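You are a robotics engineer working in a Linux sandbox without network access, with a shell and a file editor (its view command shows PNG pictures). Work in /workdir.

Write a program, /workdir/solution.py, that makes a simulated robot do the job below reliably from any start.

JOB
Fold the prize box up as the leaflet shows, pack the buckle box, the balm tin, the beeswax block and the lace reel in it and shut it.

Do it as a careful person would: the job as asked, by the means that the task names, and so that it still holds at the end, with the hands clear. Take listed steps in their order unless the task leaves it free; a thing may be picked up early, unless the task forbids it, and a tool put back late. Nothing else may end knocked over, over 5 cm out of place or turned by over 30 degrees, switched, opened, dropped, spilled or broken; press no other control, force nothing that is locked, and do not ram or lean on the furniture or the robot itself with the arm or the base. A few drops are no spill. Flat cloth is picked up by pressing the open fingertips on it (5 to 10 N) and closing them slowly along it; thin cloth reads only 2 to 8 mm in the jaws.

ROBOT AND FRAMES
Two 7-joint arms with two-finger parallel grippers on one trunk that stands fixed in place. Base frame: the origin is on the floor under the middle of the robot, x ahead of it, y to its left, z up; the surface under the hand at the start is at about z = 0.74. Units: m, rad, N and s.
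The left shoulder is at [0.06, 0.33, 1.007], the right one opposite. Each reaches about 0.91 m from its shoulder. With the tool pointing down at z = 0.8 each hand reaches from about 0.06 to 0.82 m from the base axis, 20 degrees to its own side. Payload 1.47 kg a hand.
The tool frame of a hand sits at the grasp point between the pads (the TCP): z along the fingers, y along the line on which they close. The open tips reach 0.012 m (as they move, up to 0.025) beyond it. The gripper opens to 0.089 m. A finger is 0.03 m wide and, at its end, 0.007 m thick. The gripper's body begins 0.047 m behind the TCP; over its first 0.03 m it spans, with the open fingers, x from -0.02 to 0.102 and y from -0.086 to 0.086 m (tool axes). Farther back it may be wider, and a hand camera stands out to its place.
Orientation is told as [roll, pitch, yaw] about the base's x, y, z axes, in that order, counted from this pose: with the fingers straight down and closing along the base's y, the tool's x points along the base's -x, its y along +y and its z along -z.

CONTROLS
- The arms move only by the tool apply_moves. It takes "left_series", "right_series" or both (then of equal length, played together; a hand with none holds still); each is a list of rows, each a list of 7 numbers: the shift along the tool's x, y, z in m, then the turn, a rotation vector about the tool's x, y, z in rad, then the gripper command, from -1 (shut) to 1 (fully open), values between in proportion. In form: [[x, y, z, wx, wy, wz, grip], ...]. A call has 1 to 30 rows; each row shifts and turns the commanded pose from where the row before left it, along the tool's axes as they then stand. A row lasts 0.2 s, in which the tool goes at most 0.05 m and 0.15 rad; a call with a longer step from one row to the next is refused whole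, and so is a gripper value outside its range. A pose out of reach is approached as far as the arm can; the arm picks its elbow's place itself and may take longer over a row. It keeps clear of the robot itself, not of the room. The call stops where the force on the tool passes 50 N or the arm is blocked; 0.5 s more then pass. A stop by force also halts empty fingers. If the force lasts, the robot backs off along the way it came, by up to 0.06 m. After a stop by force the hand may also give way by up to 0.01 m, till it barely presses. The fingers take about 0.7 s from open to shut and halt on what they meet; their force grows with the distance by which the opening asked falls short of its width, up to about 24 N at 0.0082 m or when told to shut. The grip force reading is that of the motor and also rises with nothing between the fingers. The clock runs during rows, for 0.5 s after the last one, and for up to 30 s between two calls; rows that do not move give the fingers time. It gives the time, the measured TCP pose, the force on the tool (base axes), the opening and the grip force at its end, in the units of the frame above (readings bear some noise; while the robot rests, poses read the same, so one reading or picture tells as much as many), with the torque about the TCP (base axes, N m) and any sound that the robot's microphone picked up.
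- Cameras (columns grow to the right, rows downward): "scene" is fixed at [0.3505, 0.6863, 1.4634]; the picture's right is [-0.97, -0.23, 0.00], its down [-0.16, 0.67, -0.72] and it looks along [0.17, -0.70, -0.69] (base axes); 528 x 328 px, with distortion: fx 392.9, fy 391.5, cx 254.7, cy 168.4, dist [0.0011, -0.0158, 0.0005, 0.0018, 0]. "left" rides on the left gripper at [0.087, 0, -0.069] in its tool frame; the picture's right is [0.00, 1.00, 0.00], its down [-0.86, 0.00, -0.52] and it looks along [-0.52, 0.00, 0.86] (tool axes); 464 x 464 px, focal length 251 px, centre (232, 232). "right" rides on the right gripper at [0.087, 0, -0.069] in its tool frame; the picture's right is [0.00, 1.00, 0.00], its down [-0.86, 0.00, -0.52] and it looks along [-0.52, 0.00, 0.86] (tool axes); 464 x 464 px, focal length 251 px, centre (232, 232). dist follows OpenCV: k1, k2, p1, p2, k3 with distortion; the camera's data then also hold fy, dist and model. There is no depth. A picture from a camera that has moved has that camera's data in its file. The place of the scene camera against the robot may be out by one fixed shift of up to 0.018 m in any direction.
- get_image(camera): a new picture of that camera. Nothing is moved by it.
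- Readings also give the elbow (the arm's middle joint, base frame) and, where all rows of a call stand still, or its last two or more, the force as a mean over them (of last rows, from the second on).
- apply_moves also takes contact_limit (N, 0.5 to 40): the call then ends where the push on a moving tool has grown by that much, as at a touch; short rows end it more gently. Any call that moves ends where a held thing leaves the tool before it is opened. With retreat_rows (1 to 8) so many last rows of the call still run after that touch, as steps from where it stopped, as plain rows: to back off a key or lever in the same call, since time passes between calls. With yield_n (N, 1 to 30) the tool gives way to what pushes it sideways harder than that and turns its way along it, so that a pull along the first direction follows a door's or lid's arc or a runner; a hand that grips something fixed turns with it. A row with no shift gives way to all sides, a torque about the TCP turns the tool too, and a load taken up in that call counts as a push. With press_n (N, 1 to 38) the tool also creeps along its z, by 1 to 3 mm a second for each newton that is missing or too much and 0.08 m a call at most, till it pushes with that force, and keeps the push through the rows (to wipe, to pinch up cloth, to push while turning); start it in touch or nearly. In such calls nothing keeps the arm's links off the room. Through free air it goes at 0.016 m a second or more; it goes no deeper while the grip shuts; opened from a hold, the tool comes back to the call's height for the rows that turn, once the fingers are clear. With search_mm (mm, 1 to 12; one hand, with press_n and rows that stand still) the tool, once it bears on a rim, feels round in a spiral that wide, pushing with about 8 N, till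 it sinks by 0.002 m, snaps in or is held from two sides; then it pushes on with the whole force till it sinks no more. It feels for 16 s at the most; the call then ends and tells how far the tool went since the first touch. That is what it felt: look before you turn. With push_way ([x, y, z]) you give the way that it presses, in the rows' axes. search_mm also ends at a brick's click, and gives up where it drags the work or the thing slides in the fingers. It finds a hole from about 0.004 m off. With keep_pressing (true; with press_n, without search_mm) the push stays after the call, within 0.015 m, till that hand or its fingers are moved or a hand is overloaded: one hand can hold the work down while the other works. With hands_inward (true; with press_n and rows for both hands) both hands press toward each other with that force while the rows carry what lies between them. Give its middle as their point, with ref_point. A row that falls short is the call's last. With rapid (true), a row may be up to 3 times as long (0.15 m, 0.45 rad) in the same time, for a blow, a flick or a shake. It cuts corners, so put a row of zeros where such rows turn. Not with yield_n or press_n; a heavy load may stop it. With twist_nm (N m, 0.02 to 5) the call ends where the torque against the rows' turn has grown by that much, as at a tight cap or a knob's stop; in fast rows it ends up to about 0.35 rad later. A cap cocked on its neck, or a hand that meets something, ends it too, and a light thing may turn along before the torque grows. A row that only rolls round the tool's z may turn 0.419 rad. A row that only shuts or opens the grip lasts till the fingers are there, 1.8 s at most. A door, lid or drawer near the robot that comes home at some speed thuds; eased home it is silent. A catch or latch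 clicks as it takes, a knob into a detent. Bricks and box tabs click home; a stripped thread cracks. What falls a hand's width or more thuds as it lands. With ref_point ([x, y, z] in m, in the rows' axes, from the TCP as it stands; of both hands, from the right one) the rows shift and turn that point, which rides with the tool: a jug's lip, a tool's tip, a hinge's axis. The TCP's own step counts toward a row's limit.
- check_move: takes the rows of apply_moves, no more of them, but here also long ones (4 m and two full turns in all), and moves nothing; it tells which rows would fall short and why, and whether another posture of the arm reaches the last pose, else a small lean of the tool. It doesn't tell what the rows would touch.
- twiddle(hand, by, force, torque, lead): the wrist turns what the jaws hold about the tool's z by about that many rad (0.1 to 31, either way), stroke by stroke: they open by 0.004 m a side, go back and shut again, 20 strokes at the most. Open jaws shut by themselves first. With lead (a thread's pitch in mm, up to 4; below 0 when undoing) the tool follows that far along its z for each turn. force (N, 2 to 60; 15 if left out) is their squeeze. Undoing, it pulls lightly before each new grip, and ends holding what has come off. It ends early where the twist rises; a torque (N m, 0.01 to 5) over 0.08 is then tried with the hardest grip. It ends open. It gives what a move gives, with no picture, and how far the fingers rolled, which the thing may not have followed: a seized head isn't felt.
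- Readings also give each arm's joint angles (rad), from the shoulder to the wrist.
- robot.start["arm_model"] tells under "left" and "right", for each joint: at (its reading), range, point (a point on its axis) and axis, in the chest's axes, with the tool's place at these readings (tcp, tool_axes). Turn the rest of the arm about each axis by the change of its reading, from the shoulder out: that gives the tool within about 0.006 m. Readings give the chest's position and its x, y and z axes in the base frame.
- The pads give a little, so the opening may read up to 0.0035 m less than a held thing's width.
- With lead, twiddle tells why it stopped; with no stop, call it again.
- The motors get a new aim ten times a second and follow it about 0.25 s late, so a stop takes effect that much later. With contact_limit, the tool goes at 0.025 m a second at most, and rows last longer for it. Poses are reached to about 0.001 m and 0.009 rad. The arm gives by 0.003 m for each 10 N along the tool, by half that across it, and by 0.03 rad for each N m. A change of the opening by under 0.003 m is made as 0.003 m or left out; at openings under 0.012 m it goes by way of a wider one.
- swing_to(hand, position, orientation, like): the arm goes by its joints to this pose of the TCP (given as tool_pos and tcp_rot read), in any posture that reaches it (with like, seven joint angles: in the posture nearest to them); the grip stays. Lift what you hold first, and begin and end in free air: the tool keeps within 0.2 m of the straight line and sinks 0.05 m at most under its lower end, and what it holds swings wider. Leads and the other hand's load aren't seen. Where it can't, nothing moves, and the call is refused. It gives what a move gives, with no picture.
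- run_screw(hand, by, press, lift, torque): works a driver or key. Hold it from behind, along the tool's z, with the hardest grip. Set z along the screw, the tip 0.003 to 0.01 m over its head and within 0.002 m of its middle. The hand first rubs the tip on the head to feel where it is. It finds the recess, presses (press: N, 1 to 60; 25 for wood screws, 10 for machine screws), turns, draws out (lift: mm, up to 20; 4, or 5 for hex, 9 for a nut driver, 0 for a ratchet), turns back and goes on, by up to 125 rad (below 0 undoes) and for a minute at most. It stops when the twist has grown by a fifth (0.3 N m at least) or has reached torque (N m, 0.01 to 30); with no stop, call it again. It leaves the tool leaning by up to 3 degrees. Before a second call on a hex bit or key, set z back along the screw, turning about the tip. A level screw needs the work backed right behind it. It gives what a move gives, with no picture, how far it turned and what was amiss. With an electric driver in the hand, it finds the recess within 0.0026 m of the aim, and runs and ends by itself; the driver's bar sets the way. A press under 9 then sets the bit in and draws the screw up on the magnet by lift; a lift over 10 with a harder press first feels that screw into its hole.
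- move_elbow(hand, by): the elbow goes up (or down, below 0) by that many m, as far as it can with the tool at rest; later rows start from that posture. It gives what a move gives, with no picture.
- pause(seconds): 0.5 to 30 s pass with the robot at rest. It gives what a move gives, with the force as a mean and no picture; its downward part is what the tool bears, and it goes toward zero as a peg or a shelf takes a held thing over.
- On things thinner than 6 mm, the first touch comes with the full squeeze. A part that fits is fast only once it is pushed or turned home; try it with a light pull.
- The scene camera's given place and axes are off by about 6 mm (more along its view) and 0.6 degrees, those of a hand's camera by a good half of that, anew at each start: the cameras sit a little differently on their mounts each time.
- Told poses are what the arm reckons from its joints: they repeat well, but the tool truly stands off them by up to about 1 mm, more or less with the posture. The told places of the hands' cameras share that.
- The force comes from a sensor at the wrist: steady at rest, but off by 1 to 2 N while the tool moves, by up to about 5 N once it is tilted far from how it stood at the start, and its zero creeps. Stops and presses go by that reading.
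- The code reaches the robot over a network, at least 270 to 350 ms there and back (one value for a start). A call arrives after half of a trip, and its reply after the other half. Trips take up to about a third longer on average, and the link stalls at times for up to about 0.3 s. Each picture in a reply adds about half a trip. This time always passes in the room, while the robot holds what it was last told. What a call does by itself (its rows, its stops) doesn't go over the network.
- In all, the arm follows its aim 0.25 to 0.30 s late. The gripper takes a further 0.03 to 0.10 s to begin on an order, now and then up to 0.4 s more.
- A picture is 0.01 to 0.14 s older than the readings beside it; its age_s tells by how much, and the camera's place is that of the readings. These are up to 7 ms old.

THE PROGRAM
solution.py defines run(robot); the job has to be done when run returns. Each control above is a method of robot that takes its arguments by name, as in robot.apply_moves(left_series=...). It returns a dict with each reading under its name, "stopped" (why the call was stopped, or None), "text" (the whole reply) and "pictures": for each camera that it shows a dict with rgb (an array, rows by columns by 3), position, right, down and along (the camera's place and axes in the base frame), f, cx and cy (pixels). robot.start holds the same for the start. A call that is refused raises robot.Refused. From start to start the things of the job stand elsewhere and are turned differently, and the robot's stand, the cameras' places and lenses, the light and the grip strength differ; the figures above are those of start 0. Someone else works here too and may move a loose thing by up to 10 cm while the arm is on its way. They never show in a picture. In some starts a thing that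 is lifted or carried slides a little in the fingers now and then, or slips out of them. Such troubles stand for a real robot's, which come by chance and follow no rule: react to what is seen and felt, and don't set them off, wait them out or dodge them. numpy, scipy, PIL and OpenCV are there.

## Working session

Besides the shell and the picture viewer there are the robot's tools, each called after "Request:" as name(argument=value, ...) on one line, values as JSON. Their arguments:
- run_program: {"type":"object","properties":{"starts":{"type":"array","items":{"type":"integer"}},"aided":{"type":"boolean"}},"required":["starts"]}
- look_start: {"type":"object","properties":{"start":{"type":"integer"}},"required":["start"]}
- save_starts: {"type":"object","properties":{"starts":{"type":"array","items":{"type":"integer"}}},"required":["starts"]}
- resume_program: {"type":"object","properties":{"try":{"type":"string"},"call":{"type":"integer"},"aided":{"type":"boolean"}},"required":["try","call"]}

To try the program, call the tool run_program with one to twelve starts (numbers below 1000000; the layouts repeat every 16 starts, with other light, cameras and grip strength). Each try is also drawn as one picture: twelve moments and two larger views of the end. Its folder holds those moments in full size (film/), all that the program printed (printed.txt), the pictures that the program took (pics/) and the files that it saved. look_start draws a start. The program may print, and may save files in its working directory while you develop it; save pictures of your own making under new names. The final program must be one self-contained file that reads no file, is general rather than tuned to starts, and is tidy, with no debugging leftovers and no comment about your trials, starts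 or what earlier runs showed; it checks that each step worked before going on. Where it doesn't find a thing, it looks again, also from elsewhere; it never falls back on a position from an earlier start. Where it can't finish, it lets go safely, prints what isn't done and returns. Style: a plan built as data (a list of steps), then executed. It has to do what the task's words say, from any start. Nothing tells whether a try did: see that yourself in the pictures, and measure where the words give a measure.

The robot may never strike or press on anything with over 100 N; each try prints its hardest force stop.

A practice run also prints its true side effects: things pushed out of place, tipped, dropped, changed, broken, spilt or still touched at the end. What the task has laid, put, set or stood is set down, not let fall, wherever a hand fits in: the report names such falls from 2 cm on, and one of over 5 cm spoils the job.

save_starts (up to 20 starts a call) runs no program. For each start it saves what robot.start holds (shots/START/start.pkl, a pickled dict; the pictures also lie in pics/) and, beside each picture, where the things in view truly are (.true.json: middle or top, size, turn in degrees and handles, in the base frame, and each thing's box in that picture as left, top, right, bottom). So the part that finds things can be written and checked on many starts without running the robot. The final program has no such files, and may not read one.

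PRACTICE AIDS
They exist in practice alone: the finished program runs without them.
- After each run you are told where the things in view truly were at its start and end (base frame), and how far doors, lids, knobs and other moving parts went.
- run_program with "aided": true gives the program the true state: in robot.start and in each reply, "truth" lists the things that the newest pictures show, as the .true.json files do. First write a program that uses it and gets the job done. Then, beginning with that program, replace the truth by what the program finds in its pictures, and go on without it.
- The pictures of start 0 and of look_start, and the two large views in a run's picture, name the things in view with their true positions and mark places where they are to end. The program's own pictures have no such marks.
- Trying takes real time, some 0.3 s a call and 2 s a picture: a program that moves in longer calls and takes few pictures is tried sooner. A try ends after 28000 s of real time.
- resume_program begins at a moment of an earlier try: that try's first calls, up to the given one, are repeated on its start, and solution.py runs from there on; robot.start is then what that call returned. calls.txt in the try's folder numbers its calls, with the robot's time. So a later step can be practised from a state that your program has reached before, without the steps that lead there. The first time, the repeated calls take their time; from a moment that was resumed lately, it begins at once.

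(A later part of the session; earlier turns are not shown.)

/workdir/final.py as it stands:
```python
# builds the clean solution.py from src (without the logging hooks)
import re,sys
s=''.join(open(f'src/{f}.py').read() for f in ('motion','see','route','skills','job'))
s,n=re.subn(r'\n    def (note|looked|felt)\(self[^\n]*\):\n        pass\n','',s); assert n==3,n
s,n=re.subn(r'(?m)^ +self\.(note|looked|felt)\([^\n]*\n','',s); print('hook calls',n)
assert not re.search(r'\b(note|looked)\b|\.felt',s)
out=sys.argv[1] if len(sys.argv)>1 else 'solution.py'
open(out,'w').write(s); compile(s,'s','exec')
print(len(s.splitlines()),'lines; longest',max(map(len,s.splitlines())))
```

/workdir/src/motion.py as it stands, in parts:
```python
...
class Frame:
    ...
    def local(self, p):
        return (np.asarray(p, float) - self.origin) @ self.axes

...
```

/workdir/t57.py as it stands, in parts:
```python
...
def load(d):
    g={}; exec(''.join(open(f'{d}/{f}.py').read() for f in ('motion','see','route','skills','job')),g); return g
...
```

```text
truly, at the start (base frame, m): prize box middle [0.411, -0.125, 0.741], turned -90.0 degrees; buckle box middle [0.55, 0.165, 0.762], turned -147.0 degrees; prize box inside top [0.412, -0.125, 0.743], turned -90.0 degrees; balm tin middle [0.491, 0.258, 0.762], turned -147.0 degrees; beeswax block middle [0.406, 0.204, 0.761], turned -147.0 degrees; lace reel middle [0.466, 0.111, 0.762], turned -147.0 degrees; prize box back wall middle [0.512, -0.124, 0.741], turned to -0.0 degrees (shut 90.0, open 0.0); prize box left side middle [0.41, -0.009, 0.741], turned to 0.0 degrees (shut 90.0, open 0.0); prize box left back ear middle [0.511, -0.008, 0.741], turned to 0.0 degrees (shut 90.0, open 0.0); prize box front wall middle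 [0.309, -0.125, 0.741], turned to -0.0 degrees (shut 90.0, open 0.0); prize box lid middle [0.608, -0.124, 0.741], turned to 0.0 degrees (shut 90.0, open 0.0); prize box left front ear middle [0.308, -0.009, 0.741], turned to -0.0 degrees (shut 90.0, open 0.0); prize box left lid wing middle [0.611, -0.018, 0.741], turned to 0.0 degrees (shut 90.0, open 0.0); prize box right side middle [0.411, -0.241, 0.741], turned to 0.0 degrees (shut 90.0, open 0.0); prize box right back ear middle [0.512, -0.24, 0.741], turned to 0.0 degrees (shut 90.0, open 0.0); prize box wall top middle [0.282, -0.125, 0.741], turned to -0.0 degrees (shut 90.0, open 0.0)
truly, at the end (base frame, m): prize box middle [0.391, -0.157, 0.741], turned 180.0 degrees; prize box inside top [0.391, -0.159, 0.743], turned 180.0 degrees; lace reel middle [0.349, -0.136, 0.753], turned -102.0 degrees; prize box back wall middle [0.391, -0.235, 0.766], turned to 87.4 degrees (shut 90.0, open 0.0); prize box lid middle [0.391, -0.164, 0.79], turned to 92.8 degrees (shut 90.0, open 0.0); small prize board middle [0.481, 0.18, 0.746], turned -147.0 degrees; prize box left side middle [0.483, -0.157, 0.766], turned to 89.3 degrees (shut 90.0, open 0.0); prize box right lid wing middle [0.305, -0.161, 0.771], turned to 93.6 degrees (shut 90.0, open 0.0); prize box right side middle [0.299, -0.157, 0.766], turned to 89.3 degrees (shut 90.0, open 0.0); prize box wall top middle [0.391, -0.083, 0.791], turned to 88.3 degrees (shut 90.0, open 0.0); prize box lid flap middle [0.391, -0.092, 0.77], turned to 86.8 degrees (shut 90.0, open 0.0); prize box inner wall middle [0.391, -0.087, 0.767], turned to 90.9 degrees (shut 90.0, open 0.0); prize box front wall middle [0.391, -0.08, 0.766], turned to 89.4 degrees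 (shut 90.0, open 0.0); box leaflet middle [0.834, -0.266, 0.873], turned -99.0 degrees
truly, parts that move: prize box back wall turns from 90 (shut) to 0 (open) degrees: -0 at the start, -0.4 to 90.5 on the way, 87.4 at the end; prize box left side turns from 90 (shut) to 0 (open) degrees: 0 at the start, 0 to 154.1 on the way, 89.3 at the end; prize box left back ear turns from 90 (shut) to 0 (open) degrees: 0 at the start, -56.8 to 143.1 on the way, 89.4 at the end; prize box front wall turns from 90 (shut) to 0 (open) degrees: -0 at the start, -0 to 90.7 on the way, 89.4 at the end; prize box lid turns from 90 (shut) to 0 (open) degrees: 0 at the start, -2.6 to 92.8 on the way, 92.8 at the end; prize box left front ear turns from 90 (shut) to 0 (open) degrees: -0 at the start, -56.9 to 141.9 on the way, 89.6 at the end; prize box left lid wing turns from 90 (shut) to 0 (open) degrees: 0 at the start, 0 to 152.1 on the way, 90.6 at the end; prize box right side turns from 90 (shut) to 0 (open) degrees: 0 at the start, 0 to 154 on the way, 89.3 at the end
  look 356 t=912 [ 389. -166. -180.] s=0.91/2778 err(2.1,9.3,-0.2) RBE=81/89 LBE=82/89 BW=98/87 LID=80/93 FL=68/87

start 156: the program ran to its end; ended at 918 s after 367 calls; force stops 0; side effects: none; picture: runs/076_start156/film.png
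truly, at the start (base frame, m): prize box middle [0.41, -0.2, 0.741], turned -68.0 degrees; buckle box middle [0.571, 0.085, 0.762], turned 95.0 degrees; prize box inside top [0.412, -0.2, 0.743], turned -68.0 degrees; balm tin middle [0.681, 0.094, 0.762], turned 95.0 degrees; beeswax block middle [0.673, 0.194, 0.761], turned 95.0 degrees; lace reel middle [0.563, 0.185, 0.762], turned 95.0 degrees; prize box back wall middle [0.504, -0.163, 0.741], turned to -0.0 degrees (shut 90.0, open 0.0); prize box front wall middle [0.316, -0.238, 0.741], turned to -0.0 degrees (shut 90.0, open 0.0); prize box right side middle [0.453, -0.309, 0.741], turned to 0.0 degrees (shut 90.0, open 0.0); prize box left side middle [0.368, -0.092, 0.741], turned to 0.0 degrees (shut 90.0, open 0.0); prize box wall top middle [0.29, -0.248, 0.741], turned to -0.0 degrees (shut 90.0, open 0.0); prize box right back ear middle [0.547, -0.271, 0.741], turned to 0.0 degrees (shut 90.0, open 0.0); prize box left back ear middle [0.461, -0.056, 0.741], turned to 0.0 degrees (shut 90.0, open 0.0); small prize board middle [0.617, 0.139, 0.746], turned 95.0 degrees; prize box right front ear middle [0.358, -0.346, 0.741], turned to -0.0 degrees (shut 90.0, open 0.0); prize box left front ear middle [0.272, -0.13, 0.741], turned to -0.0 degrees (shut 90.0, open 0.0)
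truly, at the end (base frame, m): lace reel middle [0.347, -0.133, 0.753], turned 138.0 degrees; prize box back wall middle [0.388, -0.232, 0.766], turned to 87.6 degrees (shut 90.0, open 0.0); prize box lid middle [0.388, -0.162, 0.79], turned to 93.1 degrees (shut 90.0, open 0.0); prize box left side middle [0.48, -0.156, 0.766], turned to 89.3 degrees (shut 90.0, open 0.0); prize box right lid wing middle [0.303, -0.158, 0.771], turned to 93.5 degrees (shut 90.0, open 0.0); prize box right side middle [0.297, -0.154, 0.766], turned to 89.3 degrees (shut 90.0, open 0.0); prize box wall top middle [0.389, -0.081, 0.791], turned to 86.0 degrees (shut 90.0, open 0.0); prize box inner wall middle [0.389, -0.085, 0.767], turned to 93.2 degrees (shut 90.0, open 0.0); prize box front wall middle [0.389, -0.078, 0.766], turned to 89.4 degrees (shut 90.0, open 0.0); small prize board middle [0.617, 0.139, 0.746], turned 95.0 degrees
truly, parts that move: prize box back wall turns from 90 (shut) to 0 (open) degrees: -0 at the start, -0.3 to 90.5 on the way, 87.6 at the end; prize box front wall turns from 90 (shut) to 0 (open) degrees: -0 at the start, -0 to 90.7 on the way, 89.4 at the end; prize box right side turns from 90 (shut) to 0 (open) degrees: 0 at the start, 0 to 154.9 on the way, 89.3 at the end; prize box left side turns from 90 (shut) to 0 (open) degrees: 0 at the start, 0 to 153.2 on the way, 89.3 at the end; prize box wall top turns from 90 (shut) to 0 (open) degrees: -0 at the start, -1.6 to 98.2 on the way, 86 at the end; prize box right back ear turns from 90 (shut) to 0 (open) degrees: 0 at the start, -59.7 to 144.3 on the way, 89.4 at the end; prize box left back ear turns from 90 (shut) to 0 (open) degrees: 0 at the start, -53.8 to 145.5 on the way, 89.4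 at the end; prize box right front ear turns from 90 (shut) to 0 (open) degrees: -0 at the start, -59.8 to 144.4 on the way, 89.6 at the end
  look 364 t=908 [ 389. -163. -181.] s=0.88/2796 err(-0.4,8.4,-0.0) BW=98/88 LID=80/93 FL=67/87

start 157: the program ran to its end; ended at 888 s after 368 calls; force stops 0; side effects: none; picture: runs/076_start157/film.png
truly, at the start (base frame, m): prize box middle [0.493, -0.141, 0.741], turned -109.0 degrees; buckle box middle [0.765, 0.209, 0.762], turned -105.0 degrees; prize box inside top [0.495, -0.142, 0.743], turned -109.0 degrees; balm tin middle [0.659, 0.237, 0.762], turned -105.0 degrees; beeswax block middle [0.633, 0.141, 0.761], turned -105.0 degrees; lace reel middle [0.739, 0.112, 0.762], turned -105.0 degrees; prize box right side middle [0.455, -0.251, 0.741], turned to 0.0 degrees (shut 90.0, open 0.0); prize box right front ear middle [0.359, -0.218, 0.741], turned to -0.0 degrees (shut 90.0, open 0.0); prize box front wall middle [0.397, -0.108, 0.741], turned to -0.0 degrees (shut 90.0, open 0.0); prize box wall top middle [0.371, -0.099, 0.741], turned to -0.0 degrees (shut 90.0, open 0.0); prize box inner wall middle [0.345, -0.09, 0.741], turned to -0.0 degrees (shut 90.0, open 0.0); prize box left front ear middle [0.434, 0.002, 0.741], turned to -0.0 degrees (shut 90.0, open 0.0); prize box right back ear middle [0.551, -0.284, 0.741], turned to 0.0 degrees (shut 90.0, open 0.0); prize box back wall middle [0.589, -0.174, 0.741], turned to -0.0 degrees (shut 90.0, open 0.0); prize box left side middle [0.531, -0.031, 0.741], turned to 0.0 degrees (shut 90.0, open 0.0); prize box left back ear middle [0.626, -0.064, 0.741], turned to 0.0 degrees (shut 90.0, open 0.0)
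truly, at the end (base frame, m): prize box middle [0.456, -0.121, 0.741], turned 180.0 degrees; lace reel middle [0.413, -0.096, 0.753], turned 165.0 degrees; prize box back wall middle [0.455, -0.199, 0.766], turned to 87.4 degrees (shut 90.0, open 0.0); prize box lid middle [0.456, -0.128, 0.791], turned to 92.4 degrees (shut 90.0, open 0.0); prize box left side middle [0.547, -0.122, 0.766], turned to 89.2 degrees (shut 90.0, open 0.0); prize box right lid wing middle [0.369, -0.124, 0.772], turned to 91.8 degrees (shut 90.0, open 0.0); prize box right side middle [0.364, -0.12, 0.766], turned to 89.2 degrees (shut 90.0, open 0.0); prize box wall top middle [0.456, -0.047, 0.791], turned to 88.9 degrees (shut 90.0, open 0.0); prize box inner wall middle [0.456, -0.051, 0.767], turned to 90.3 degrees (shut 90.0, open 0.0); prize box front wall middle [0.456, -0.044, 0.766], turned to 89.4 degrees (shut 90.0, open 0.0); small prize board middle [0.703, 0.173, 0.746], turned -105.0 degrees
truly, parts that move: prize box right side turns from 90 (shut) to 0 (open) degrees: 0 at the start, 0 to 153.7 on the way, 89.2 at the end; prize box right front ear turns from 90 (shut) to 0 (open) degrees: -0 at the start, -55.5 to 142.7 on the way, 89.6 at the end; prize box front wall turns from 90 (shut) to 0 (open) degrees: -0 at the start, -0 to 90.8 on the way, 89.4 at the end; prize box wall top turns from 90 (shut) to 0 (open) degrees: -0 at the start, -0.3 to 98.1 on the way, 88.9 at the end; prize box inner wall turns from 90 (shut) to 0 (open) degrees: -0 at the start, -0.8 to 108.7 on the way, 90.3 at the end; prize box left front ear turns from 90 (shut) to 0 (open) degrees: -0 at the start, -47.1 to 145.7 on the way, 89.6 at the end; prize box right back ear turns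 from 90 (shut) to 0 (open) degrees: 0 at the start, -55.5 to 144.4 on the way, 89.4 at the end; prize box back wall turns from 90 (shut) to 0 (open) degrees: -0 at the start, -0 to 90.5 on the way, 87.4 at the end
  look 250 t=610 [ 446. -120.  -90.] s=0.97/2718 err(-1.6,-0.2,-0.1) LW=106/94
  look 256 t=628 [ 454. -118. -180.] s=0.98/1404 err(-0.1,-1.1,0.1) LW=106/94
  look 283 t=687 [ 456. -121. -180.] s=0.98/2512 err(-0.1,-1.0,-0.0) FL=73/74 LW=107/93
  look 293 t=712 [ 455. -121. -181.] s=0.95/2463 err(-0.1,-1.0,-0.6) BW=35/36 LW=108/93
  look 306 t=738 [ 456. -122. -181.] s=0.99/1313 err(-0.6,-0.3,-0.6) LW=108/93
  look 319 t=764 [ 456. -122. -181.] s=0.99/1202 err(-0.5,-0.3,-0.6) LW=108/93
  look 332 t=791 [ 456. -122. -181.] s=0.98/1236 err(-0.6,-0.2,-0.5) LW=109/93
  look 345 t=820 [ 456. -122. -181.] s=0.98/1202 err(-0.6,-0.1,-0.5) LW=109/93
  look 365 t=878 [ 456. -129. -181.] s=0.86/2602 err(-0.3,8.1,-0.8) RBE=83/89 BW=100/87 LID=79/92 FL=66/87 LW=109/93

start 158: the program ran to its end; ended at 992 s after 405 calls; force stops 0; side effects: none; picture: runs/076_start158/film.png
truly, at the start (base frame, m): prize box middle [0.599, -0.127, 0.741], turned 136.0 degrees; buckle box middle [0.624, 0.175, 0.762], turned 47.0 degrees; prize box inside top [0.598, -0.129, 0.743], turned 136.0 degrees; balm tin middle [0.705, 0.1, 0.762], turned 47.0 degrees; beeswax block middle [0.773, 0.174, 0.761], turned 47.0 degrees; lace reel middle [0.692, 0.248, 0.762], turned 47.0 degrees; prize box back wall middle [0.528, -0.2, 0.741], turned to -0.0 degrees (shut 90.0, open 0.0); prize box lid middle [0.461, -0.269, 0.741], turned to -0.0 degrees (shut 90.0, open 0.0); prize box right lid wing middle [0.383, -0.197, 0.741], turned to 0.0 degrees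 (shut 90.0, open 0.0); prize box right back ear middle [0.446, -0.118, 0.741], turned to 0.0 degrees (shut 90.0, open 0.0); prize box left lid wing middle [0.535, -0.345, 0.741], turned to 0.0 degrees (shut 90.0, open 0.0); prize box left back ear middle [0.612, -0.28, 0.741], turned to 0.0 degrees (shut 90.0, open 0.0); prize box lid flap middle [0.397, -0.334, 0.741], turned to 0.0 degrees (shut 90.0, open 0.0); prize box right side middle [0.516, -0.046, 0.741], turned to 0.0 degrees (shut 90.0, open 0.0); prize box left side middle [0.682, -0.208, 0.741], turned to 0.0 degrees (shut 90.0, open 0.0); prize box front wall middle [0.67, -0.055, 0.741], turned to -0.0 degrees (shut 90.0, open 0.0)
truly, at the end (base frame, m): lace reel middle [0.45, -0.085, 0.753], turned 97.0 degrees; prize box back wall middle [0.492, -0.188, 0.766], turned to 87.5 degrees (shut 90.0, open 0.0); prize box lid middle [0.492, -0.118, 0.789], turned to 93.4 degrees (shut 90.0, open 0.0); prize box left side middle [0.583, -0.111, 0.766], turned to 89.4 degrees (shut 90.0, open 0.0); prize box right lid wing middle [0.406, -0.115, 0.771], turned to 94.3 degrees (shut 90.0, open 0.0); prize box right side middle [0.4, -0.11, 0.766], turned to 89.4 degrees (shut 90.0, open 0.0); prize box wall top middle [0.492, -0.037, 0.791], turned to 88.5 degrees (shut 90.0, open 0.0); prize box inner wall middle [0.492, -0.041, 0.767], turned to 90.7 degrees (shut 90.0, open 0.0); prize box front wall middle [0.492, -0.034, 0.766], turned to 89.4 degrees (shut 90.0, open 0.0); small prize board middle [0.695, 0.177, 0.746], turned 47.0 degrees
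truly, parts that move: prize box back wall turns from 90 (shut) to 0 (open) degrees: -0 at the start, -0 to 90.5 on the way, 87.5 at the end; prize box lid turns from 90 (shut) to 0 (open) degrees: -0 at the start, -2.6 to 93.4 on the way, 93.4 at the end; prize box right lid wing turns from 90 (shut) to 0 (open) degrees: 0 at the start, 0 to 158 on the way, 94.3 at the end; prize box right back ear turns from 90 (shut) to 0 (open) degrees: 0 at the start, -60.9 to 145.8 on the way, 89.4 at the end; prize box left lid wing turns from 90 (shut) to 0 (open) degrees: 0 at the start, 0 to 154.2 on the way, 92 at the end; prize box left back ear turns from 90 (shut) to 0 (open) degrees: 0 at the start, -55.4 to 145 on the way, 89.4 at the end; prize box lid flap turns from 90 (shut) to 0 (open) degrees: 0 at the start, 0 to 126.5 on the way, 86.3 at the end; prize box right side turns from 90 (shut) to 0 (open) degrees: 0 at the start, 0 to 155.3 on the way, 89.4 at the end
  look 33 t=68 [ 535. -104. -126.] s=0.94/1113 err(-5.3,2.9,-0.1)
  look 402 t=983 [ 489. -118. -180.] s=0.93/2488 err(3.0,7.6,-0.0) BW=99/88 LID=80/93 FL=67/86

start 159: the program ran to its end; ended at 933 s after 361 calls; force stops 1, the hardest at 50 N; side effects: none; picture: runs/076_start159/film.png
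truly, at the start (base frame, m): prize box middle [0.459, -0.035, 0.741], turned -147.0 degrees; buckle box middle [0.631, 0.281, 0.762], turned -144.0 degrees; prize box inside top [0.46, -0.036, 0.743], turned -147.0 degrees; balm tin middle [0.566, 0.37, 0.762], turned -144.0 degrees; beeswax block middle [0.485, 0.311, 0.761], turned -144.0 degrees; lace reel middle [0.55, 0.222, 0.762], turned -144.0 degrees; prize box back wall middle [0.515, -0.119, 0.741], turned to -0.0 degrees (shut 90.0, open 0.0); prize box front wall middle [0.404, 0.05, 0.741], turned to -0.0 degrees (shut 90.0, open 0.0); prize box left side middle [0.557, 0.029, 0.741], turned to 0.0 degrees (shut 90.0, open 0.0); prize box right side middle [0.362, -0.098, 0.741], turned to 0.0 degrees (shut 90.0, open 0.0); prize box wall top middle [0.389, 0.074, 0.741], turned to -0.0 degrees (shut 90.0, open 0.0); prize box left back ear middle [0.611, -0.056, 0.741], turned to 0.0 degrees (shut 90.0, open 0.0); prize box right back ear middle [0.417, -0.182, 0.741], turned to 0.0 degrees (shut 90.0, open 0.0); prize box left front ear middle [0.501, 0.115, 0.741], turned to -0.0 degrees (shut 90.0, open 0.0); prize box right front ear middle [0.306, -0.012, 0.741], turned to -0.0 degrees (shut 90.0, open 0.0); prize box inner wall middle [0.374, 0.097, 0.741], turned to -0.0 degrees (shut 90.0, open 0.0)
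truly, at the end (base frame, m): lace reel middle [0.314, -0.032, 0.753], turned -100.0 degrees; prize box back wall middle [0.356, -0.134, 0.766], turned to 87.3 degrees (shut 90.0, open 0.0); prize box lid middle [0.357, -0.064, 0.792], turned to 91.4 degrees (shut 90.0, open 0.0); prize box left side middle [0.449, -0.058, 0.766], turned to 89.3 degrees (shut 90.0, open 0.0); prize box right lid wing middle [0.271, -0.059, 0.773], turned to 93.0 degrees (shut 90.0, open 0.0); prize box right side middle [0.266, -0.055, 0.766], turned to 89.3 degrees (shut 90.0, open 0.0); prize box wall top middle [0.359, 0.017, 0.791], turned to 89.8 degrees (shut 90.0, open 0.0); small prize board middle [0.561, 0.292, 0.746], turned -144.0 degrees; prize box front wall middle [0.359, 0.02, 0.766], turned to 89.4 degrees (shut 90.0, open 0.0); box leaflet middle [0.855, -0.133, 0.873], turned -76.0 degrees
truly, parts that move: prize box back wall turns from 90 (shut) to 0 (open) degrees: -0 at the start, -0.2 to 90.5 on the way, 87.3 at the end; prize box front wall turns from 90 (shut) to 0 (open) degrees: -0 at the start, -0 to 90.6 on the way, 89.4 at the end; prize box left side turns from 90 (shut) to 0 (open) degrees: 0 at the start, 0 to 155.1 on the way, 89.3 at the end; prize box right side turns from 90 (shut) to 0 (open) degrees: 0 at the start, 0 to 154.8 on the way, 89.3 at the end; prize box wall top turns from 90 (shut) to 0 (open) degrees: -0 at the start, -0.2 to 98.1 on the way, 89.8 at the end; prize box left back ear turns from 90 (shut) to 0 (open) degrees: 0 at the start, -60.2 to 145.5 on the way, 89.4 at the end; prize box right back ear turns from 90 (shut) to 0 (open) degrees: 0 at the start, -59.4 to 144.4 on the way, 89.4 at the end; prize box left front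 ear turns from 90 (shut) to 0 (open) degrees: -0 at the start, -60.2 to 146.4 on the way, 89.6 at the end
   ! push_front 384.4 stopped in row 2 (left hand): the force on the tool passed its limit at 50 N (the readings are from after the stop); the commanded pose is now the measured one
  look 358 t=924 [ 356.  -65. -181.] s=0.87/2606 err(1.5,7.6,-0.4) RBE=82/89 LBE=79/89 BW=96/87 LID=81/91 FL=68/88

start 160: the program ran to its end; ended at 908 s after 369 calls; force stops 1, the hardest at 50 N; side effects: none; picture: runs/076_start160/film.png
truly, at the start (base frame, m): prize box middle [0.533, -0.099, 0.741], turned -129.0 degrees; buckle box middle [0.447, 0.22, 0.762], turned 69.0 degrees; prize box inside top [0.534, -0.1, 0.743], turned -129.0 degrees; balm tin middle [0.55, 0.18, 0.762], turned 69.0 degrees; beeswax block middle [0.586, 0.273, 0.761], turned 69.0 degrees; lace reel middle [0.483, 0.313, 0.762], turned 69.0 degrees; small prize board middle [0.512, 0.248, 0.746], turned 69.0 degrees; prize box front wall middle [0.454, -0.035, 0.741], turned to -0.0 degrees (shut 90.0, open 0.0); prize box wall top middle [0.433, -0.018, 0.741], turned to -0.0 degrees (shut 90.0, open 0.0); prize box inner wall middle [0.411, 0.0, 0.741], turned to -0.0 degrees (shut 90.0, open 0.0); prize box right front ear middle [0.38, -0.124, 0.741], turned to -0.0 degrees (shut 90.0, open 0.0); prize box left front ear middle [0.527, 0.055, 0.741], turned to -0.0 degrees (shut 90.0, open 0.0); prize box right side middle [0.459, -0.189, 0.741], turned to 0.0 degrees (shut 90.0, open 0.0); prize box left side middle [0.606, -0.009, 0.741], turned to 0.0 degrees (shut 90.0, open 0.0); prize box back wall middle [0.611, -0.163, 0.741], turned to -0.0 degrees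 (shut 90.0, open 0.0); prize box right back ear middle [0.537, -0.253, 0.741], turned to 0.0 degrees (shut 90.0, open 0.0)
truly, at the end (base frame, m): prize box middle [0.409, -0.07, 0.741], turned 180.0 degrees; lace reel middle [0.367, -0.046, 0.753], turned 114.0 degrees; prize box back wall middle [0.409, -0.148, 0.766], turned to 87.4 degrees (shut 90.0, open 0.0); prize box lid middle [0.409, -0.077, 0.79], turned to 92.6 degrees (shut 90.0, open 0.0); prize box left side middle [0.501, -0.07, 0.766], turned to 89.4 degrees (shut 90.0, open 0.0); small prize board middle [0.512, 0.248, 0.746], turned 69.0 degrees; prize box right lid wing middle [0.323, -0.073, 0.772], turned to 93.5 degrees (shut 90.0, open 0.0); prize box right side middle [0.318, -0.069, 0.766], turned to 89.2 degrees (shut 90.0, open 0.0); prize box wall top middle [0.41, 0.004, 0.791], turned to 89.3 degrees (shut 90.0, open 0.0); prize box inner wall middle [0.41, 0.0, 0.766], turned to 89.8 degrees (shut 90.0, open 0.0); prize box front wall middle [0.41, 0.007, 0.766], turned to 89.4 degrees (shut 90.0, open 0.0)
truly, parts that move: prize box front wall turns from 90 (shut) to 0 (open) degrees: -0 at the start, -0 to 90.8 on the way, 89.4 at the end; prize box wall top turns from 90 (shut) to 0 (open) degrees: -0 at the start, -1.1 to 98 on the way, 89.3 at the end; prize box inner wall turns from 90 (shut) to 0 (open) degrees: -0 at the start, -1.7 to 98.7 on the way, 89.8 at the end; prize box right front ear turns from 90 (shut) to 0 (open) degrees: -0 at the start, -54.6 to 138.6 on the way, 89.6 at the end; prize box left front ear turns from 90 (shut) to 0 (open) degrees: -0 at the start, -59.2 to 149.1 on the way, 89.6 at the end; prize box right side turns from 90 (shut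) to 0 (open) degrees: 0 at the start, 0 to 153.4 on the way, 89.2 at the end; prize box left side turns from 90 (shut) to 0 (open) degrees: 0 at the start, 0 to 154.8 on the way, 89.4 at the end; prize box back wall turns from 90 (shut) to 0 (open) degrees: -0 at the start, -0.3 to 90.5 on the way, 87.4 at the end
  look 18 t=36 [ 452.  -68. -100.] s=0.97/819 err(-6.6,3.7,0.5)
  look 20 t=40 [453. -69. -99.] s=0.98/1139 err(-6.0,4.8,0.5)
   ! push_front 374.6 stopped in row 2 (left hand): the force on the tool passed its limit at 50 N (the readings are from after the stop); the commanded pose is now the measured one
  look 366 t=898 [ 410.  -77. -181.] s=0.92/2641 err(-0.9,7.4,-1.0) BW=99/87 LID=80/93 FL=66/87

start 161: the program ran to its end; ended at 920 s after 363 calls; force stops 1, the hardest at 50 N; side effects: none; picture: runs/076_start161/film.png
truly, at the start (base frame, m): prize box middle [0.475, -0.101, 0.741], turned -73.0 degrees; buckle box middle [0.593, 0.257, 0.762], turned -73.0 degrees; prize box inside top [0.477, -0.101, 0.743], turned -73.0 degrees; balm tin middle [0.488, 0.224, 0.762], turned -73.0 degrees; beeswax block middle [0.518, 0.128, 0.761], turned -73.0 degrees; lace reel middle [0.623, 0.162, 0.762], turned -73.0 degrees; prize box front wall middle [0.378, -0.131, 0.741], turned to -0.0 degrees (shut 90.0, open 0.0); prize box left side middle [0.441, 0.01, 0.741], turned to 0.0 degrees (shut 90.0, open 0.0); prize box wall top middle [0.352, -0.139, 0.741], turned to -0.0 degrees (shut 90.0, open 0.0); small prize board middle [0.561, 0.194, 0.746], turned -73.0 degrees; prize box back wall middle [0.572, -0.071, 0.741], turned to -0.0 degrees (shut 90.0, open 0.0); prize box right side middle [0.51, -0.212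, 0.741], turned to 0.0 degrees (shut 90.0, open 0.0); prize box left front ear middle [0.343, -0.021, 0.741], turned to -0.0 degrees (shut 90.0, open 0.0); prize box inner wall middle [0.326, -0.148, 0.741], turned to -0.0 degrees (shut 90.0, open 0.0); prize box right front ear middle [0.412, -0.242, 0.741], turned to -0.0 degrees (shut 90.0, open 0.0); prize box left back ear middle [0.537, 0.04, 0.741], turned to 0.0 degrees (shut 90.0, open 0.0)
truly, at the end (base frame, m): lace reel middle [0.403, -0.08, 0.753], turned -28.0 degrees; prize box back wall middle [0.446, -0.182, 0.766], turned to 87.4 degrees (shut 90.0, open 0.0); prize box lid middle [0.447, -0.111, 0.79], turned to 92.6 degrees (shut 90.0, open 0.0); prize box left side middle [0.538, -0.105, 0.766], turned to 89.8 degrees (shut 90.0, open 0.0); small prize board middle [0.561, 0.194, 0.746], turned -73.0 degrees; prize box right lid wing middle [0.361, -0.107, 0.772], turned to 93.2 degrees (shut 90.0, open 0.0); prize box right side middle [0.355, -0.103, 0.766], turned to 89.2 degrees (shut 90.0, open 0.0); prize box wall top middle [0.447, -0.03, 0.791], turned to 88.9 degrees (shut 90.0, open 0.0); prize box inner wall middle [0.447, -0.034, 0.767], turned to 90.2 degrees (shut 90.0, open 0.0); prize box front wall middle [0.447, -0.027, 0.766], turned to 89.4 degrees (shut 90.0, open 0.0)
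truly, parts that move: prize box front wall turns from 90 (shut) to 0 (open) degrees: -0 at the start, -0 to 90.7 on the way, 89.4 at the end; prize box left side turns from 90 (shut) to 0 (open) degrees: 0 at the start, 0 to 153.5 on the way, 89.8 at the end; prize box wall top turns from 90 (shut) to 0 (open) degrees: -0 at the start, -2.5 to 98.1 on the way, 88.9 at the end; prize box back wall turns from 90 (shut) to 0 (open) degrees: -0 at the start, -0 to 90.5 on the way, 87.4 at the end; prize box right side turns from 90 (shut) to 0 (open) degrees: 0 at the start, 0 to 154.9 on the way, 89.2 at the end; prize box left front ear turns from 90 (shut) to 0 (open) degrees: -0 at the start, -54.8 to 146.2 on the way, 89.6 at the end; prize box inner wall turns from 90 (shut) to 0 (open) degrees: -0 at the start, -3.4 to 99.8 on the way, 90.2 at the end; prize box right front ear turns from 90 (shut) to 0 (open) degrees: -0 at the start, -59.6 to 143.1 on the way, 89.6 at the end
  look 16 t=31 [ 471. -110.  -87.] s=0.86/917 err(-4.1,4.6,0.4)
   ! push_front 371.8 stopped in row 2 (left hand): the force on the tool passed its limit at 50 N (the readings are from after the stop); the commanded pose is now the measured one
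  look 360 t=910 [ 447. -111. -181.] s=0.89/2681 err(-0.1,6.9,0.2) RBE=81/89 BW=101/87 LID=79/93 FL=65/87

start 162: the program ran to its end; ended at 934 s after 373 calls; force stops 0; side effects: none; picture: runs/076_start162/film.png
truly, at the start (base frame, m): prize box middle [0.481, -0.193, 0.741], turned -109.0 degrees; buckle box middle [0.438, 0.113, 0.762], turned 73.0 degrees; prize box inside top [0.483, -0.194, 0.743], turned -109.0 degrees; balm tin middle [0.543, 0.082, 0.762], turned 73.0 degrees; beeswax block middle [0.572, 0.177, 0.761], turned 73.0 degrees; lace reel middle [0.467, 0.209, 0.762], turned 73.0 degrees; small prize board middle [0.5, 0.147, 0.746], turned 73.0 degrees; prize box front wall middle [0.386, -0.16, 0.741], turned to -0.0 degrees (shut 90.0, open 0.0); prize box wall top middle [0.359, -0.151, 0.741], turned to -0.0 degrees (shut 90.0, open 0.0); prize box inner wall middle [0.333, -0.142, 0.741], turned to 0.0 degrees (shut 90.0, open 0.0); prize box right front ear middle [0.347, -0.27, 0.741], turned to -0.0 degrees (shut 90.0, open 0.0); prize box right side middle [0.443, -0.303, 0.741], turned to 0.0 degrees (shut 90.0, open 0.0); prize box left front ear middle [0.422, -0.05, 0.741], turned to -0.0 degrees (shut 90.0, open 0.0); prize box left side middle [0.519, -0.084, 0.741], turned to 0.0 degrees (shut 90.0, open 0.0); prize box back wall middle [0.577, -0.226, 0.741], turned to -0.0 degrees (shut 90.0, open 0.0); prize box right back ear middle [0.539, -0.336, 0.741], turned to 0.0 degrees (shut 90.0, open 0.0)
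truly, at the end (base frame, m): lace reel middle [0.363, -0.154, 0.753], turned 117.0 degrees; prize box back wall middle [0.405, -0.254, 0.766], turned to 87.4 degrees (shut 90.0, open 0.0); prize box lid middle [0.406, -0.184, 0.791], turned to 92.5 degrees (shut 90.0, open 0.0); prize box left side middle [0.497, -0.177, 0.766], turned to 89.6 degrees (shut 90.0, open 0.0); small prize board middle [0.5, 0.147, 0.746], turned 73.0 degrees; prize box right lid wing middle [0.32, -0.18, 0.772], turned to 93.5 degrees (shut 90.0, open 0.0); prize box right side middle [0.314, -0.176, 0.766], turned to 89.2 degrees (shut 90.0, open 0.0); prize box wall top middle [0.406, -0.103, 0.791], turned to 87.4 degrees (shut 90.0, open 0.0); prize box inner wall middle [0.406, -0.107, 0.767], turned to 91.8 degrees (shut 90.0, open 0.0); prize box front wall middle [0.406, -0.1, 0.766], turned to 89.4 degrees (shut 90.0, open 0.0)
truly, parts that move: prize box front wall turns from 90 (shut) to 0 (open) degrees: -0 at the start, -0 to 90.6 on the way, 89.4 at the end; prize box wall top turns from 90 (shut) to 0 (open) degrees: -0 at the start, -1 to 97.9 on the way, 87.4 at the end; prize box inner wall turns from 90 (shut) to 0 (open) degrees: 0 at the start, -1.7 to 101.7 on the way, 91.8 at the end; prize box right front ear turns from 90 (shut) to 0 (open) degrees: -0 at the start, -56.5 to 141.3 on the way, 89.6 at the end; prize box right side turns from 90 (shut) to 0 (open) degrees: 0 at the start, 0 to 154 on the way, 89.2 at the end; prize box left front ear turns from 90 (shut) to 0 (open) degrees: -0 at the start, -58.2 to 148.2 on the way, 89.6 at the end; prize box left side turns from 90 (shut) to 0 (open) degrees: 0 at the start, 0 to 154.5 on the way, 89.6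 at the end; prize box back wall turns from 90 (shut) to 0 (open) degrees: -0 at the start, -0.4 to 90.5 on the way, 87.4 at the end
  look 19 t=37 [ 442. -149. -100.] s=0.96/1019 err(-4.8,3.9,0.3)
  look 370 t=923 [ 407. -184. -181.] s=0.87/2478 err(-1.0,7.2,-0.8) RBE=83/89 LBE=81/89 BW=97/87 LID=80/92 FL=68/87

start 163: the program ran to its end; ended at 1023 s after 396 calls; force stops 1, the hardest at 50 N; side effects: none; picture: runs/076_start163/film.png
truly, at the start (base frame, m): prize box middle [0.57, -0.238, 0.741], turned -166.0 degrees; buckle box middle [0.661, 0.116, 0.762], turned -180.0 degrees; prize box inside top [0.571, -0.24, 0.743], turned -166.0 degrees; balm tin middle [0.661, 0.226, 0.762], turned -180.0 degrees; beeswax block middle [0.561, 0.226, 0.761], turned -180.0 degrees; lace reel middle [0.561, 0.116, 0.762], turned -180.0 degrees; prize box right front ear middle [0.433, -0.167, 0.741], turned to -0.0 degrees (shut 90.0, open 0.0); prize box right side middle [0.458, -0.267, 0.741], turned to 0.0 degrees (shut 90.0, open 0.0); prize box front wall middle [0.545, -0.14, 0.741], turned to -0.0 degrees (shut 90.0, open 0.0); prize box wall top middle [0.538, -0.113, 0.741], turned to -0.0 degrees (shut 90.0, open 0.0); prize box inner wall middle [0.532, -0.086, 0.741], turned to -0.0 degrees (shut 90.0, open 0.0); prize box right back ear middle [0.482, -0.364, 0.741], turned to 0.0 degrees (shut 90.0, open 0.0); prize box back wall middle [0.595, -0.336, 0.741], turned to -0.0 degrees (shut 90.0, open 0.0); prize box left front ear middle [0.658, -0.11, 0.741], turned to -0.0 degrees (shut 90.0, open 0.0); prize box left side middle [0.683, -0.21, 0.741], turned to 0.0 degrees (shut 90.0, open 0.0); prize box right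 lid wing middle [0.517, -0.458, 0.741], turned to 0.0 degrees (shut 90.0, open 0.0)
truly, at the end (base frame, m): prize box middle [0.449, -0.156, 0.741], turned 179.0 degrees; lace reel middle [0.405, -0.131, 0.753], turned -136.0 degrees; prize box back wall middle [0.448, -0.234, 0.766], turned to 87.4 degrees (shut 90.0, open 0.0); prize box lid middle [0.449, -0.163, 0.79], turned to 92.7 degrees (shut 90.0, open 0.0); prize box left side middle [0.541, -0.157, 0.766], turned to 89.4 degrees (shut 90.0, open 0.0); small prize board middle [0.611, 0.166, 0.746], turned -180.0 degrees; prize box right lid wing middle [0.363, -0.159, 0.772], turned to 93.0 degrees (shut 90.0, open 0.0); prize box right side middle [0.357, -0.155, 0.766], turned to 89.3 degrees (shut 90.0, open 0.0); prize box wall top middle [0.45, -0.082, 0.791], turned to 88.2 degrees (shut 90.0, open 0.0); prize box inner wall middle [0.45, -0.086, 0.767], turned to 91.0 degrees (shut 90.0, open 0.0); prize box front wall middle [0.45, -0.079, 0.766], turned to 89.4 degrees (shut 90.0, open 0.0)
truly, parts that move: prize box right front ear turns from 90 (shut) to 0 (open) degrees: -0 at the start, -58.4 to 140.7 on the way, 89.6 at the end; prize box right side turns from 90 (shut) to 0 (open) degrees: 0 at the start, 0 to 154.5 on the way, 89.3 at the end; prize box front wall turns from 90 (shut) to 0 (open) degrees: -0 at the start, -0 to 90.8 on the way, 89.4 at the end; prize box wall top turns from 90 (shut) to 0 (open) degrees: -0 at the start, -0.7 to 97.9 on the way, 88.2 at the end; prize box inner wall turns from 90 (shut) to 0 (open) degrees: -0 at the start, -1.3 to 103.8 on the way, 91 at the end; prize box right back ear turns from 90 (shut) to 0 (open) degrees: 0 at the start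, -58.4 to 145.9 on the way, 89.4 at the end; prize box back wall turns from 90 (shut) to 0 (open) degrees: -0 at the start, -0 to 90.5 on the way, 87.4 at the end; prize box left front ear turns from 90 (shut) to 0 (open) degrees: -0 at the start, -58.6 to 142.6 on the way, 89.6 at the end
   ! fold 115.5 stopped in row 9 (right hand): the force on the tool passed its limit at 50 N (the readings are from after the stop); the commanded pose is now the measured one
fold up the left side: stopped in row 9 (right hand): the force on the tool passed its limit at 50 N (the readings are from after the stop); the commanded pose is now the measured one
  look 393 t=1012 [ 449. -165. -181.] s=0.86/2586 err(-0.2,9.2,-0.5) BW=98/87 LID=80/93 FL=68/87
```

```bash
cd /workdir; awk '/^\[12\]/,/^\[13\]/' runs/076_start152/moves.txt | cut -c1-140; echo; grep -B7 -A1 "fold.*passed its limit" runs/076_start163/moves.txt | cut -c1-140; cat > t58.py <<'EOF'
import pickle,glob,sys,numpy as np
g={}; exec(''.join(open(f'src/{f}.py').read() for f in ('motion','see')),g)
# true places of the four things in the box frame just before the lid is shut
for d in sorted(glob.glob('runs/'+sys.argv[1]+'*')):
    P=pickle.load(open(d+'/pics.pkl','rb')); p=[p for p in P if p['step'].startswith('pack')][-1]; T=p['T']; b=T['prize box']
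    F=g['Frame'](1000*b['centre'][0],1000*b['centre'][1],b['yaw'])
    print(d[5:],*[f"{t.name[:3]}{F.local(1000*np.array(T[t.name]['centre'])).round().astype(int).tolist()}t{T[t.name]['tilt']}" for t in g['THINGS']])
EOF
python t58.py 075; python t58.py 076
```

```text
[12] pack the balm tin (call 324) q34,-9,-23,126,-4,62,102 q20,-18,14,135,-4,51,36
    true balm tin [-199. -399.   22.] tilt 0 yaw 8
325 go t=788.5 L(-139,-400,150) e1 R(10,310,200) e0 box(-1,2) -0/0 
327 pick t=791.2 L(-199,-398,81) e1 w88 box(-1,2) -0/0 
    felt 1.1 12.0 405.0 0.0 52.0 76.0
329 pick t=795.6 L(-198,-399,44) e1 w76 box(-1,2) -0/0 
330 pick t=797.8 L(-199,-399,13) e0 w76 box(-1,2) -0/0 
    felt 1.5 -1.6 1.0 0.0
332 pick t=800.3 L(-199,-399,14) e0 w52 box(-1,2) -0/0 
333 pack t=802.6 L(-147,-257,80) e311 w42 box(-1,2) -0/0 stopped in row 6 (left hand): the held thing left the tool; the commanded pose is n
334 let_go t=804.4 L(-147,-257,90) e0 w42 R(9,310,200) e0 box(-1,2) -0/0 
335 withdraw t=815.4 L(9,-310,200) e1 w42 box(-1,2) -0/0 
336 unwind t=817.4 L(9,-310,200) e0 w42 box(-1,2) -0/0 
337 withdraw t=818.7 R(9,310,200) e0 box(-1,2) -0/0 
338 withdraw t=819.9 L(9,-310,199) e1 w42 box(-1,2) -0/0 
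339 go t=822.5 L(10,-311,201) e1 R(64,60,219) e1 box(-1,2) -0/0 
  look 340 t=822 [ 489.  -47. -180.] s=0.98/1056 err(1.0,-1.9,-0.0)
    true balm tin [-172. -328.   22.] tilt 0 yaw 11
341 go t=826.5 L(-88,-232,149) e1 R(9,310,200) e1 box(-1,2) 0/0 
343 go t=828.7 L(-117,-296,149) e1 R(9,310,200) e1 box(-1,2) 0/0 
345 pick t=831.7 L(-172,-327,81) e1 w88 box(-1,2) 0/0 
    felt 1.4 12.0 405.0 0.0 52.0 76.0
347 pick t=834.7 L(-172,-326,43) e1 w76 box(-1,2) 0/0 
348 pick t=836.8 L(-172,-327,24) e10 w76 lF(0,-0,2) box(-1,2) 0/0 stopped in row 6 (left hand): touch
349 let_go t=839.7 L(-172,-327,89) e1 w76 R(9,310,200) e0 box(-1,2) 0/0 
350 withdraw t=851.4 L(9,-309,201) e1 w76 box(-1,2) 0/0 
351 withdraw t=852.6 R(9,310,200) e0 box(-1,2) 0/0 
352 withdraw t=854.7 L(10,-310,199) e1 w76 box(-1,2) 0/0 
353 go t=857.3 L(9,-310,199) e1 R(64,60,219) e0 box(-1,2) 0/0 
  look 354 t=857 [ 489.  -47. -180.] s=0.98/1069 err(0.9,-2.0,-0.1)
    true balm tin [-176. -277.   22.] tilt 0 yaw 11
355 go t=861.6 L(-123,-369,150) e1 R(9,311,200) e1 box(-1,2) 0/0 
357 go t=863.7 L(-130,-322,150) e1 R(9,310,200) e0 box(-1,2) 0/0 
359 pick t=866.7 L(-175,-279,80) e1 w88 box(-1,2) 0/0 
    felt 1.1 12.0 405.0 0.0 52.0 76.0
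361 pick t=872.2 L(-175,-278,43) e1 w76 box(-1,2) 0/0 
362 pick t=874.3 L(-175,-279,12) e1 w76 box(-1,2) 0/0 
    felt 99.0
364 pick t=876.8 L(-175,-278,13) e1 w52 box(-1,2) 0/0 
365 pack t=880.6 L(-42,31,34) e1 w52 box(-1,2) 0/0 
366 pack t=883.4 L(-43,32,4) e8 w52 box(-1,2) 0/0 stopped in row 10 (left hand): touch
367 pack t=886.1 L(-42,32,90) e1 w59 box(-1,2) 0/0 
368 go t=889.2 L(8,-311,200) e2 R(64,60,219) e0 box(-1,2) 0/0 
  look 369 t=889 [ 489.  -47. -180.] s=0.98/1031 err(0.7,-1.8,-0.0)
[13] pack the beeswax block (call 369) q43,-10,-33,126,-6,62,103 q18,-18,16,135,-3,51,35

41 press t=105.2 R(6,1,8) e12 rF(3,-9,28) box(-0,1) 0/0 
42 press t=106.3 R(6,1,8) e14 rF(4,-12,32) box(-0,1) 0/0 
43 catch t=108.4 L(-123,-1,1) e2 w50 lF(-1,-2,4) R(6,1,8) e16 rF(2,-3,28) box(-0,1) 0/0 
44 catch t=110.3 L(-115,1,1) e3 w51 lF(-3,-0,4) R(6,1,8) e16 rF(2,-3,28) box(-1,1) 0/0 
45 catch t=111.6 L(-115,1,0) e7 w52 lF(-8,-2,6) R(6,1,8) e16 rF(2,-3,28) box(-0,1) 0/0 
46 catch t=112.9 L(-114,1,-0) e11 w53 lF(-14,-3,7) R(6,1,8) e16 rF(3,-4,28) box(-0,1) 0/0 
    felt 0.1 12.1 0.1
47 fold t=115.5 L(-108,1,21) e22 w50 rF(1,-1,3) box(1,2) 0/0 LS=5 stopped in row 9 (right hand): the force on the tool passed its limit at 5
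48 let_go t=118.8 L(-116,2,89) e2 w50 R(38,-0,83) e1 box(1,2) 0/0 
075_start140 buc[-35, -27, 13]t0 bal[-43, 32, 13]t0 bee[38, 29, 12]t0 lac[43, -25, 13]t0
075_start141 buc[-33, -27, 13]t0 bal[-41, 30, 13]t0 bee[39, 30, 12]t0 lac[46, -26, 13]t0
075_start142 buc[-34, -23, 13]t0 bal[-40, 35, 13]t0 bee[39, 30, 12]t0 lac[45, -24, 13]t0
075_start143 buc[-36, -27, 13]t0 bal[-44, 32, 13]t0 bee[37, 29, 12]t0 lac[42, -23, 13]t0
075_start144 buc[-36, -29, 13]t0 bal[-41, 33, 13]t0 bee[39, 27, 12]t0 lac[45, -26, 13]t0
075_start145 buc[-34, -27, 13]t0 bal[-43, 32, 13]t0 bee[39, 29, 12]t0 lac[46, -26, 13]t0
075_start146 buc[-37, -28, 13]t0 bal[-43, 32, 13]t0 bee[37, 28, 12]t0 lac[42, -23, 13]t0
075_start147 buc[-40, -23, 13]t0 bal[-47, 34, 13]t0 bee[33, 33, 12]t0 lac[38, -23, 13]t0
075_start148 buc[-35, -26, 13]t0 bal[-42, 31, 13]t0 bee[38, 30, 12]t0 lac[44, -26, 13]t0
075_start149 buc[-36, -30, 13]t0 bal[-43, 32, 13]t0 bee[37, 25, 12]t0 lac[42, -25, 13]t0
075_start150 buc[-35, -28, 13]t0 bal[-40, 31, 13]t0 bee[39, 28, 12]t0 lac[45, -26, 13]t0
075_start151 buc[-34, -25, 13]t0 bal[-42, 33, 13]t0 bee[39, 31, 12]t0 lac[44, -25, 13]t0
076_start152 buc[-34, -28, 13]t0 bal[-42, 30, 13]t0 bee[39, 27, 12]t0 lac[45, -28, 13]t0
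076_start153 buc[-35, -26, 13]t0 bal[-42, 32, 13]t0 bee[37, 29, 12]t0 lac[43, -22, 13]t0
076_start154 buc[-35, -29, 13]t0 bal[-42, 33, 13]t0 bee[37, 29, 12]t0 lac[43, -25, 13]t0
076_start155 buc[-36, -23, 13]t0 bal[-43, 36, 13]t0 bee[37, 33, 12]t0 lac[42, -21, 13]t0
076_start156 buc[-36, -25, 13]t0 bal[-43, 34, 13]t0 bee[37, 30, 12]t0 lac[42, -22, 13]t0
076_start157 buc[-36, -24, 13]t0 bal[-43, 32, 13]t0 bee[37, 27, 12]t0 lac[42, -25, 13]t0
076_start158 buc[-35, -30, 13]t0 bal[-43, 31, 13]t0 bee[38, 30, 12]t0 lac[42, -26, 13]t0
076_start159 buc[-35, -28, 13]t0 bal[-43, 33, 13]t0 bee[38, 29, 12]t0 lac[44, -24, 13]t0
076_start160 buc[-36, -27, 13]t0 bal[-43, 32, 13]t0 bee[37, 28, 12]t0 lac[42, -25, 13]t0
076_start161 buc[-35, -25, 13]t0 bal[-42, 34, 13]t0 bee[38, 31, 12]t0 lac[44, -24, 13]t0
076_start162 buc[-36, -27, 13]t0 bal[-43, 33, 13]t0 bee[38, 30, 12]t0 lac[43, -24, 13]t0
076_start163 buc[-35, -28, 13]t0 bal[-42, 33, 13]t0 bee[38, 30, 12]t0 lac[45, -24, 13]t0
```

```bash
cd /workdir; python final.py; cp solution.py old/final_077.py; grep -n "open(\|pickle\|truth\|DBG" solution.py | head; tail -45 solution.py
```

```text
hook calls 8
1593 lines; longest 120

    def bring(self, station):
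        """Slides the box to where the step can be done."""
        eyes = self.eyes
        for _ in range(8):
            goal = station.goal(eyes.ground, eyes.box.frame)
            if goal is None:
                return
            self.hands.slide(route(eyes.ground, eyes.box, goal))
            eyes.look()
        raise Trouble("the box does not come to its place")

    def do(self, step):
        """Tries the step till the pictures show it done."""
        eyes, begun, troubled = self.eyes, False, False
        for _ in range(TRIES):
            try:
                if not eyes.calibrated:
                    eyes.survey()
                elif troubled:
                    eyes.look(step.states if begun else ())
                    if begun and step.done(eyes):
                        return True
                self.bring(step.station)
                if not eyes.calibrated:
                    eyes.calibrate()
                begun, troubled = True, False
                step.act(self.hands)
                eyes.look(step.states)
                if step.done(eyes):
                    return True
                print(step.name + ": not done yet")
            except (Trouble, self.arms.robot.Refused) as trouble:
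                print(f"{step.name}: {trouble}")
                self.hands.withdraw()
                troubled = True
        return False


def run(robot):
    job = Job(robot)
    for i, step in enumerate(PLAN):
        if not job.do(step):
            print("Not done:", "; ".join(left.name for left in PLAN[i:]))
            return
```

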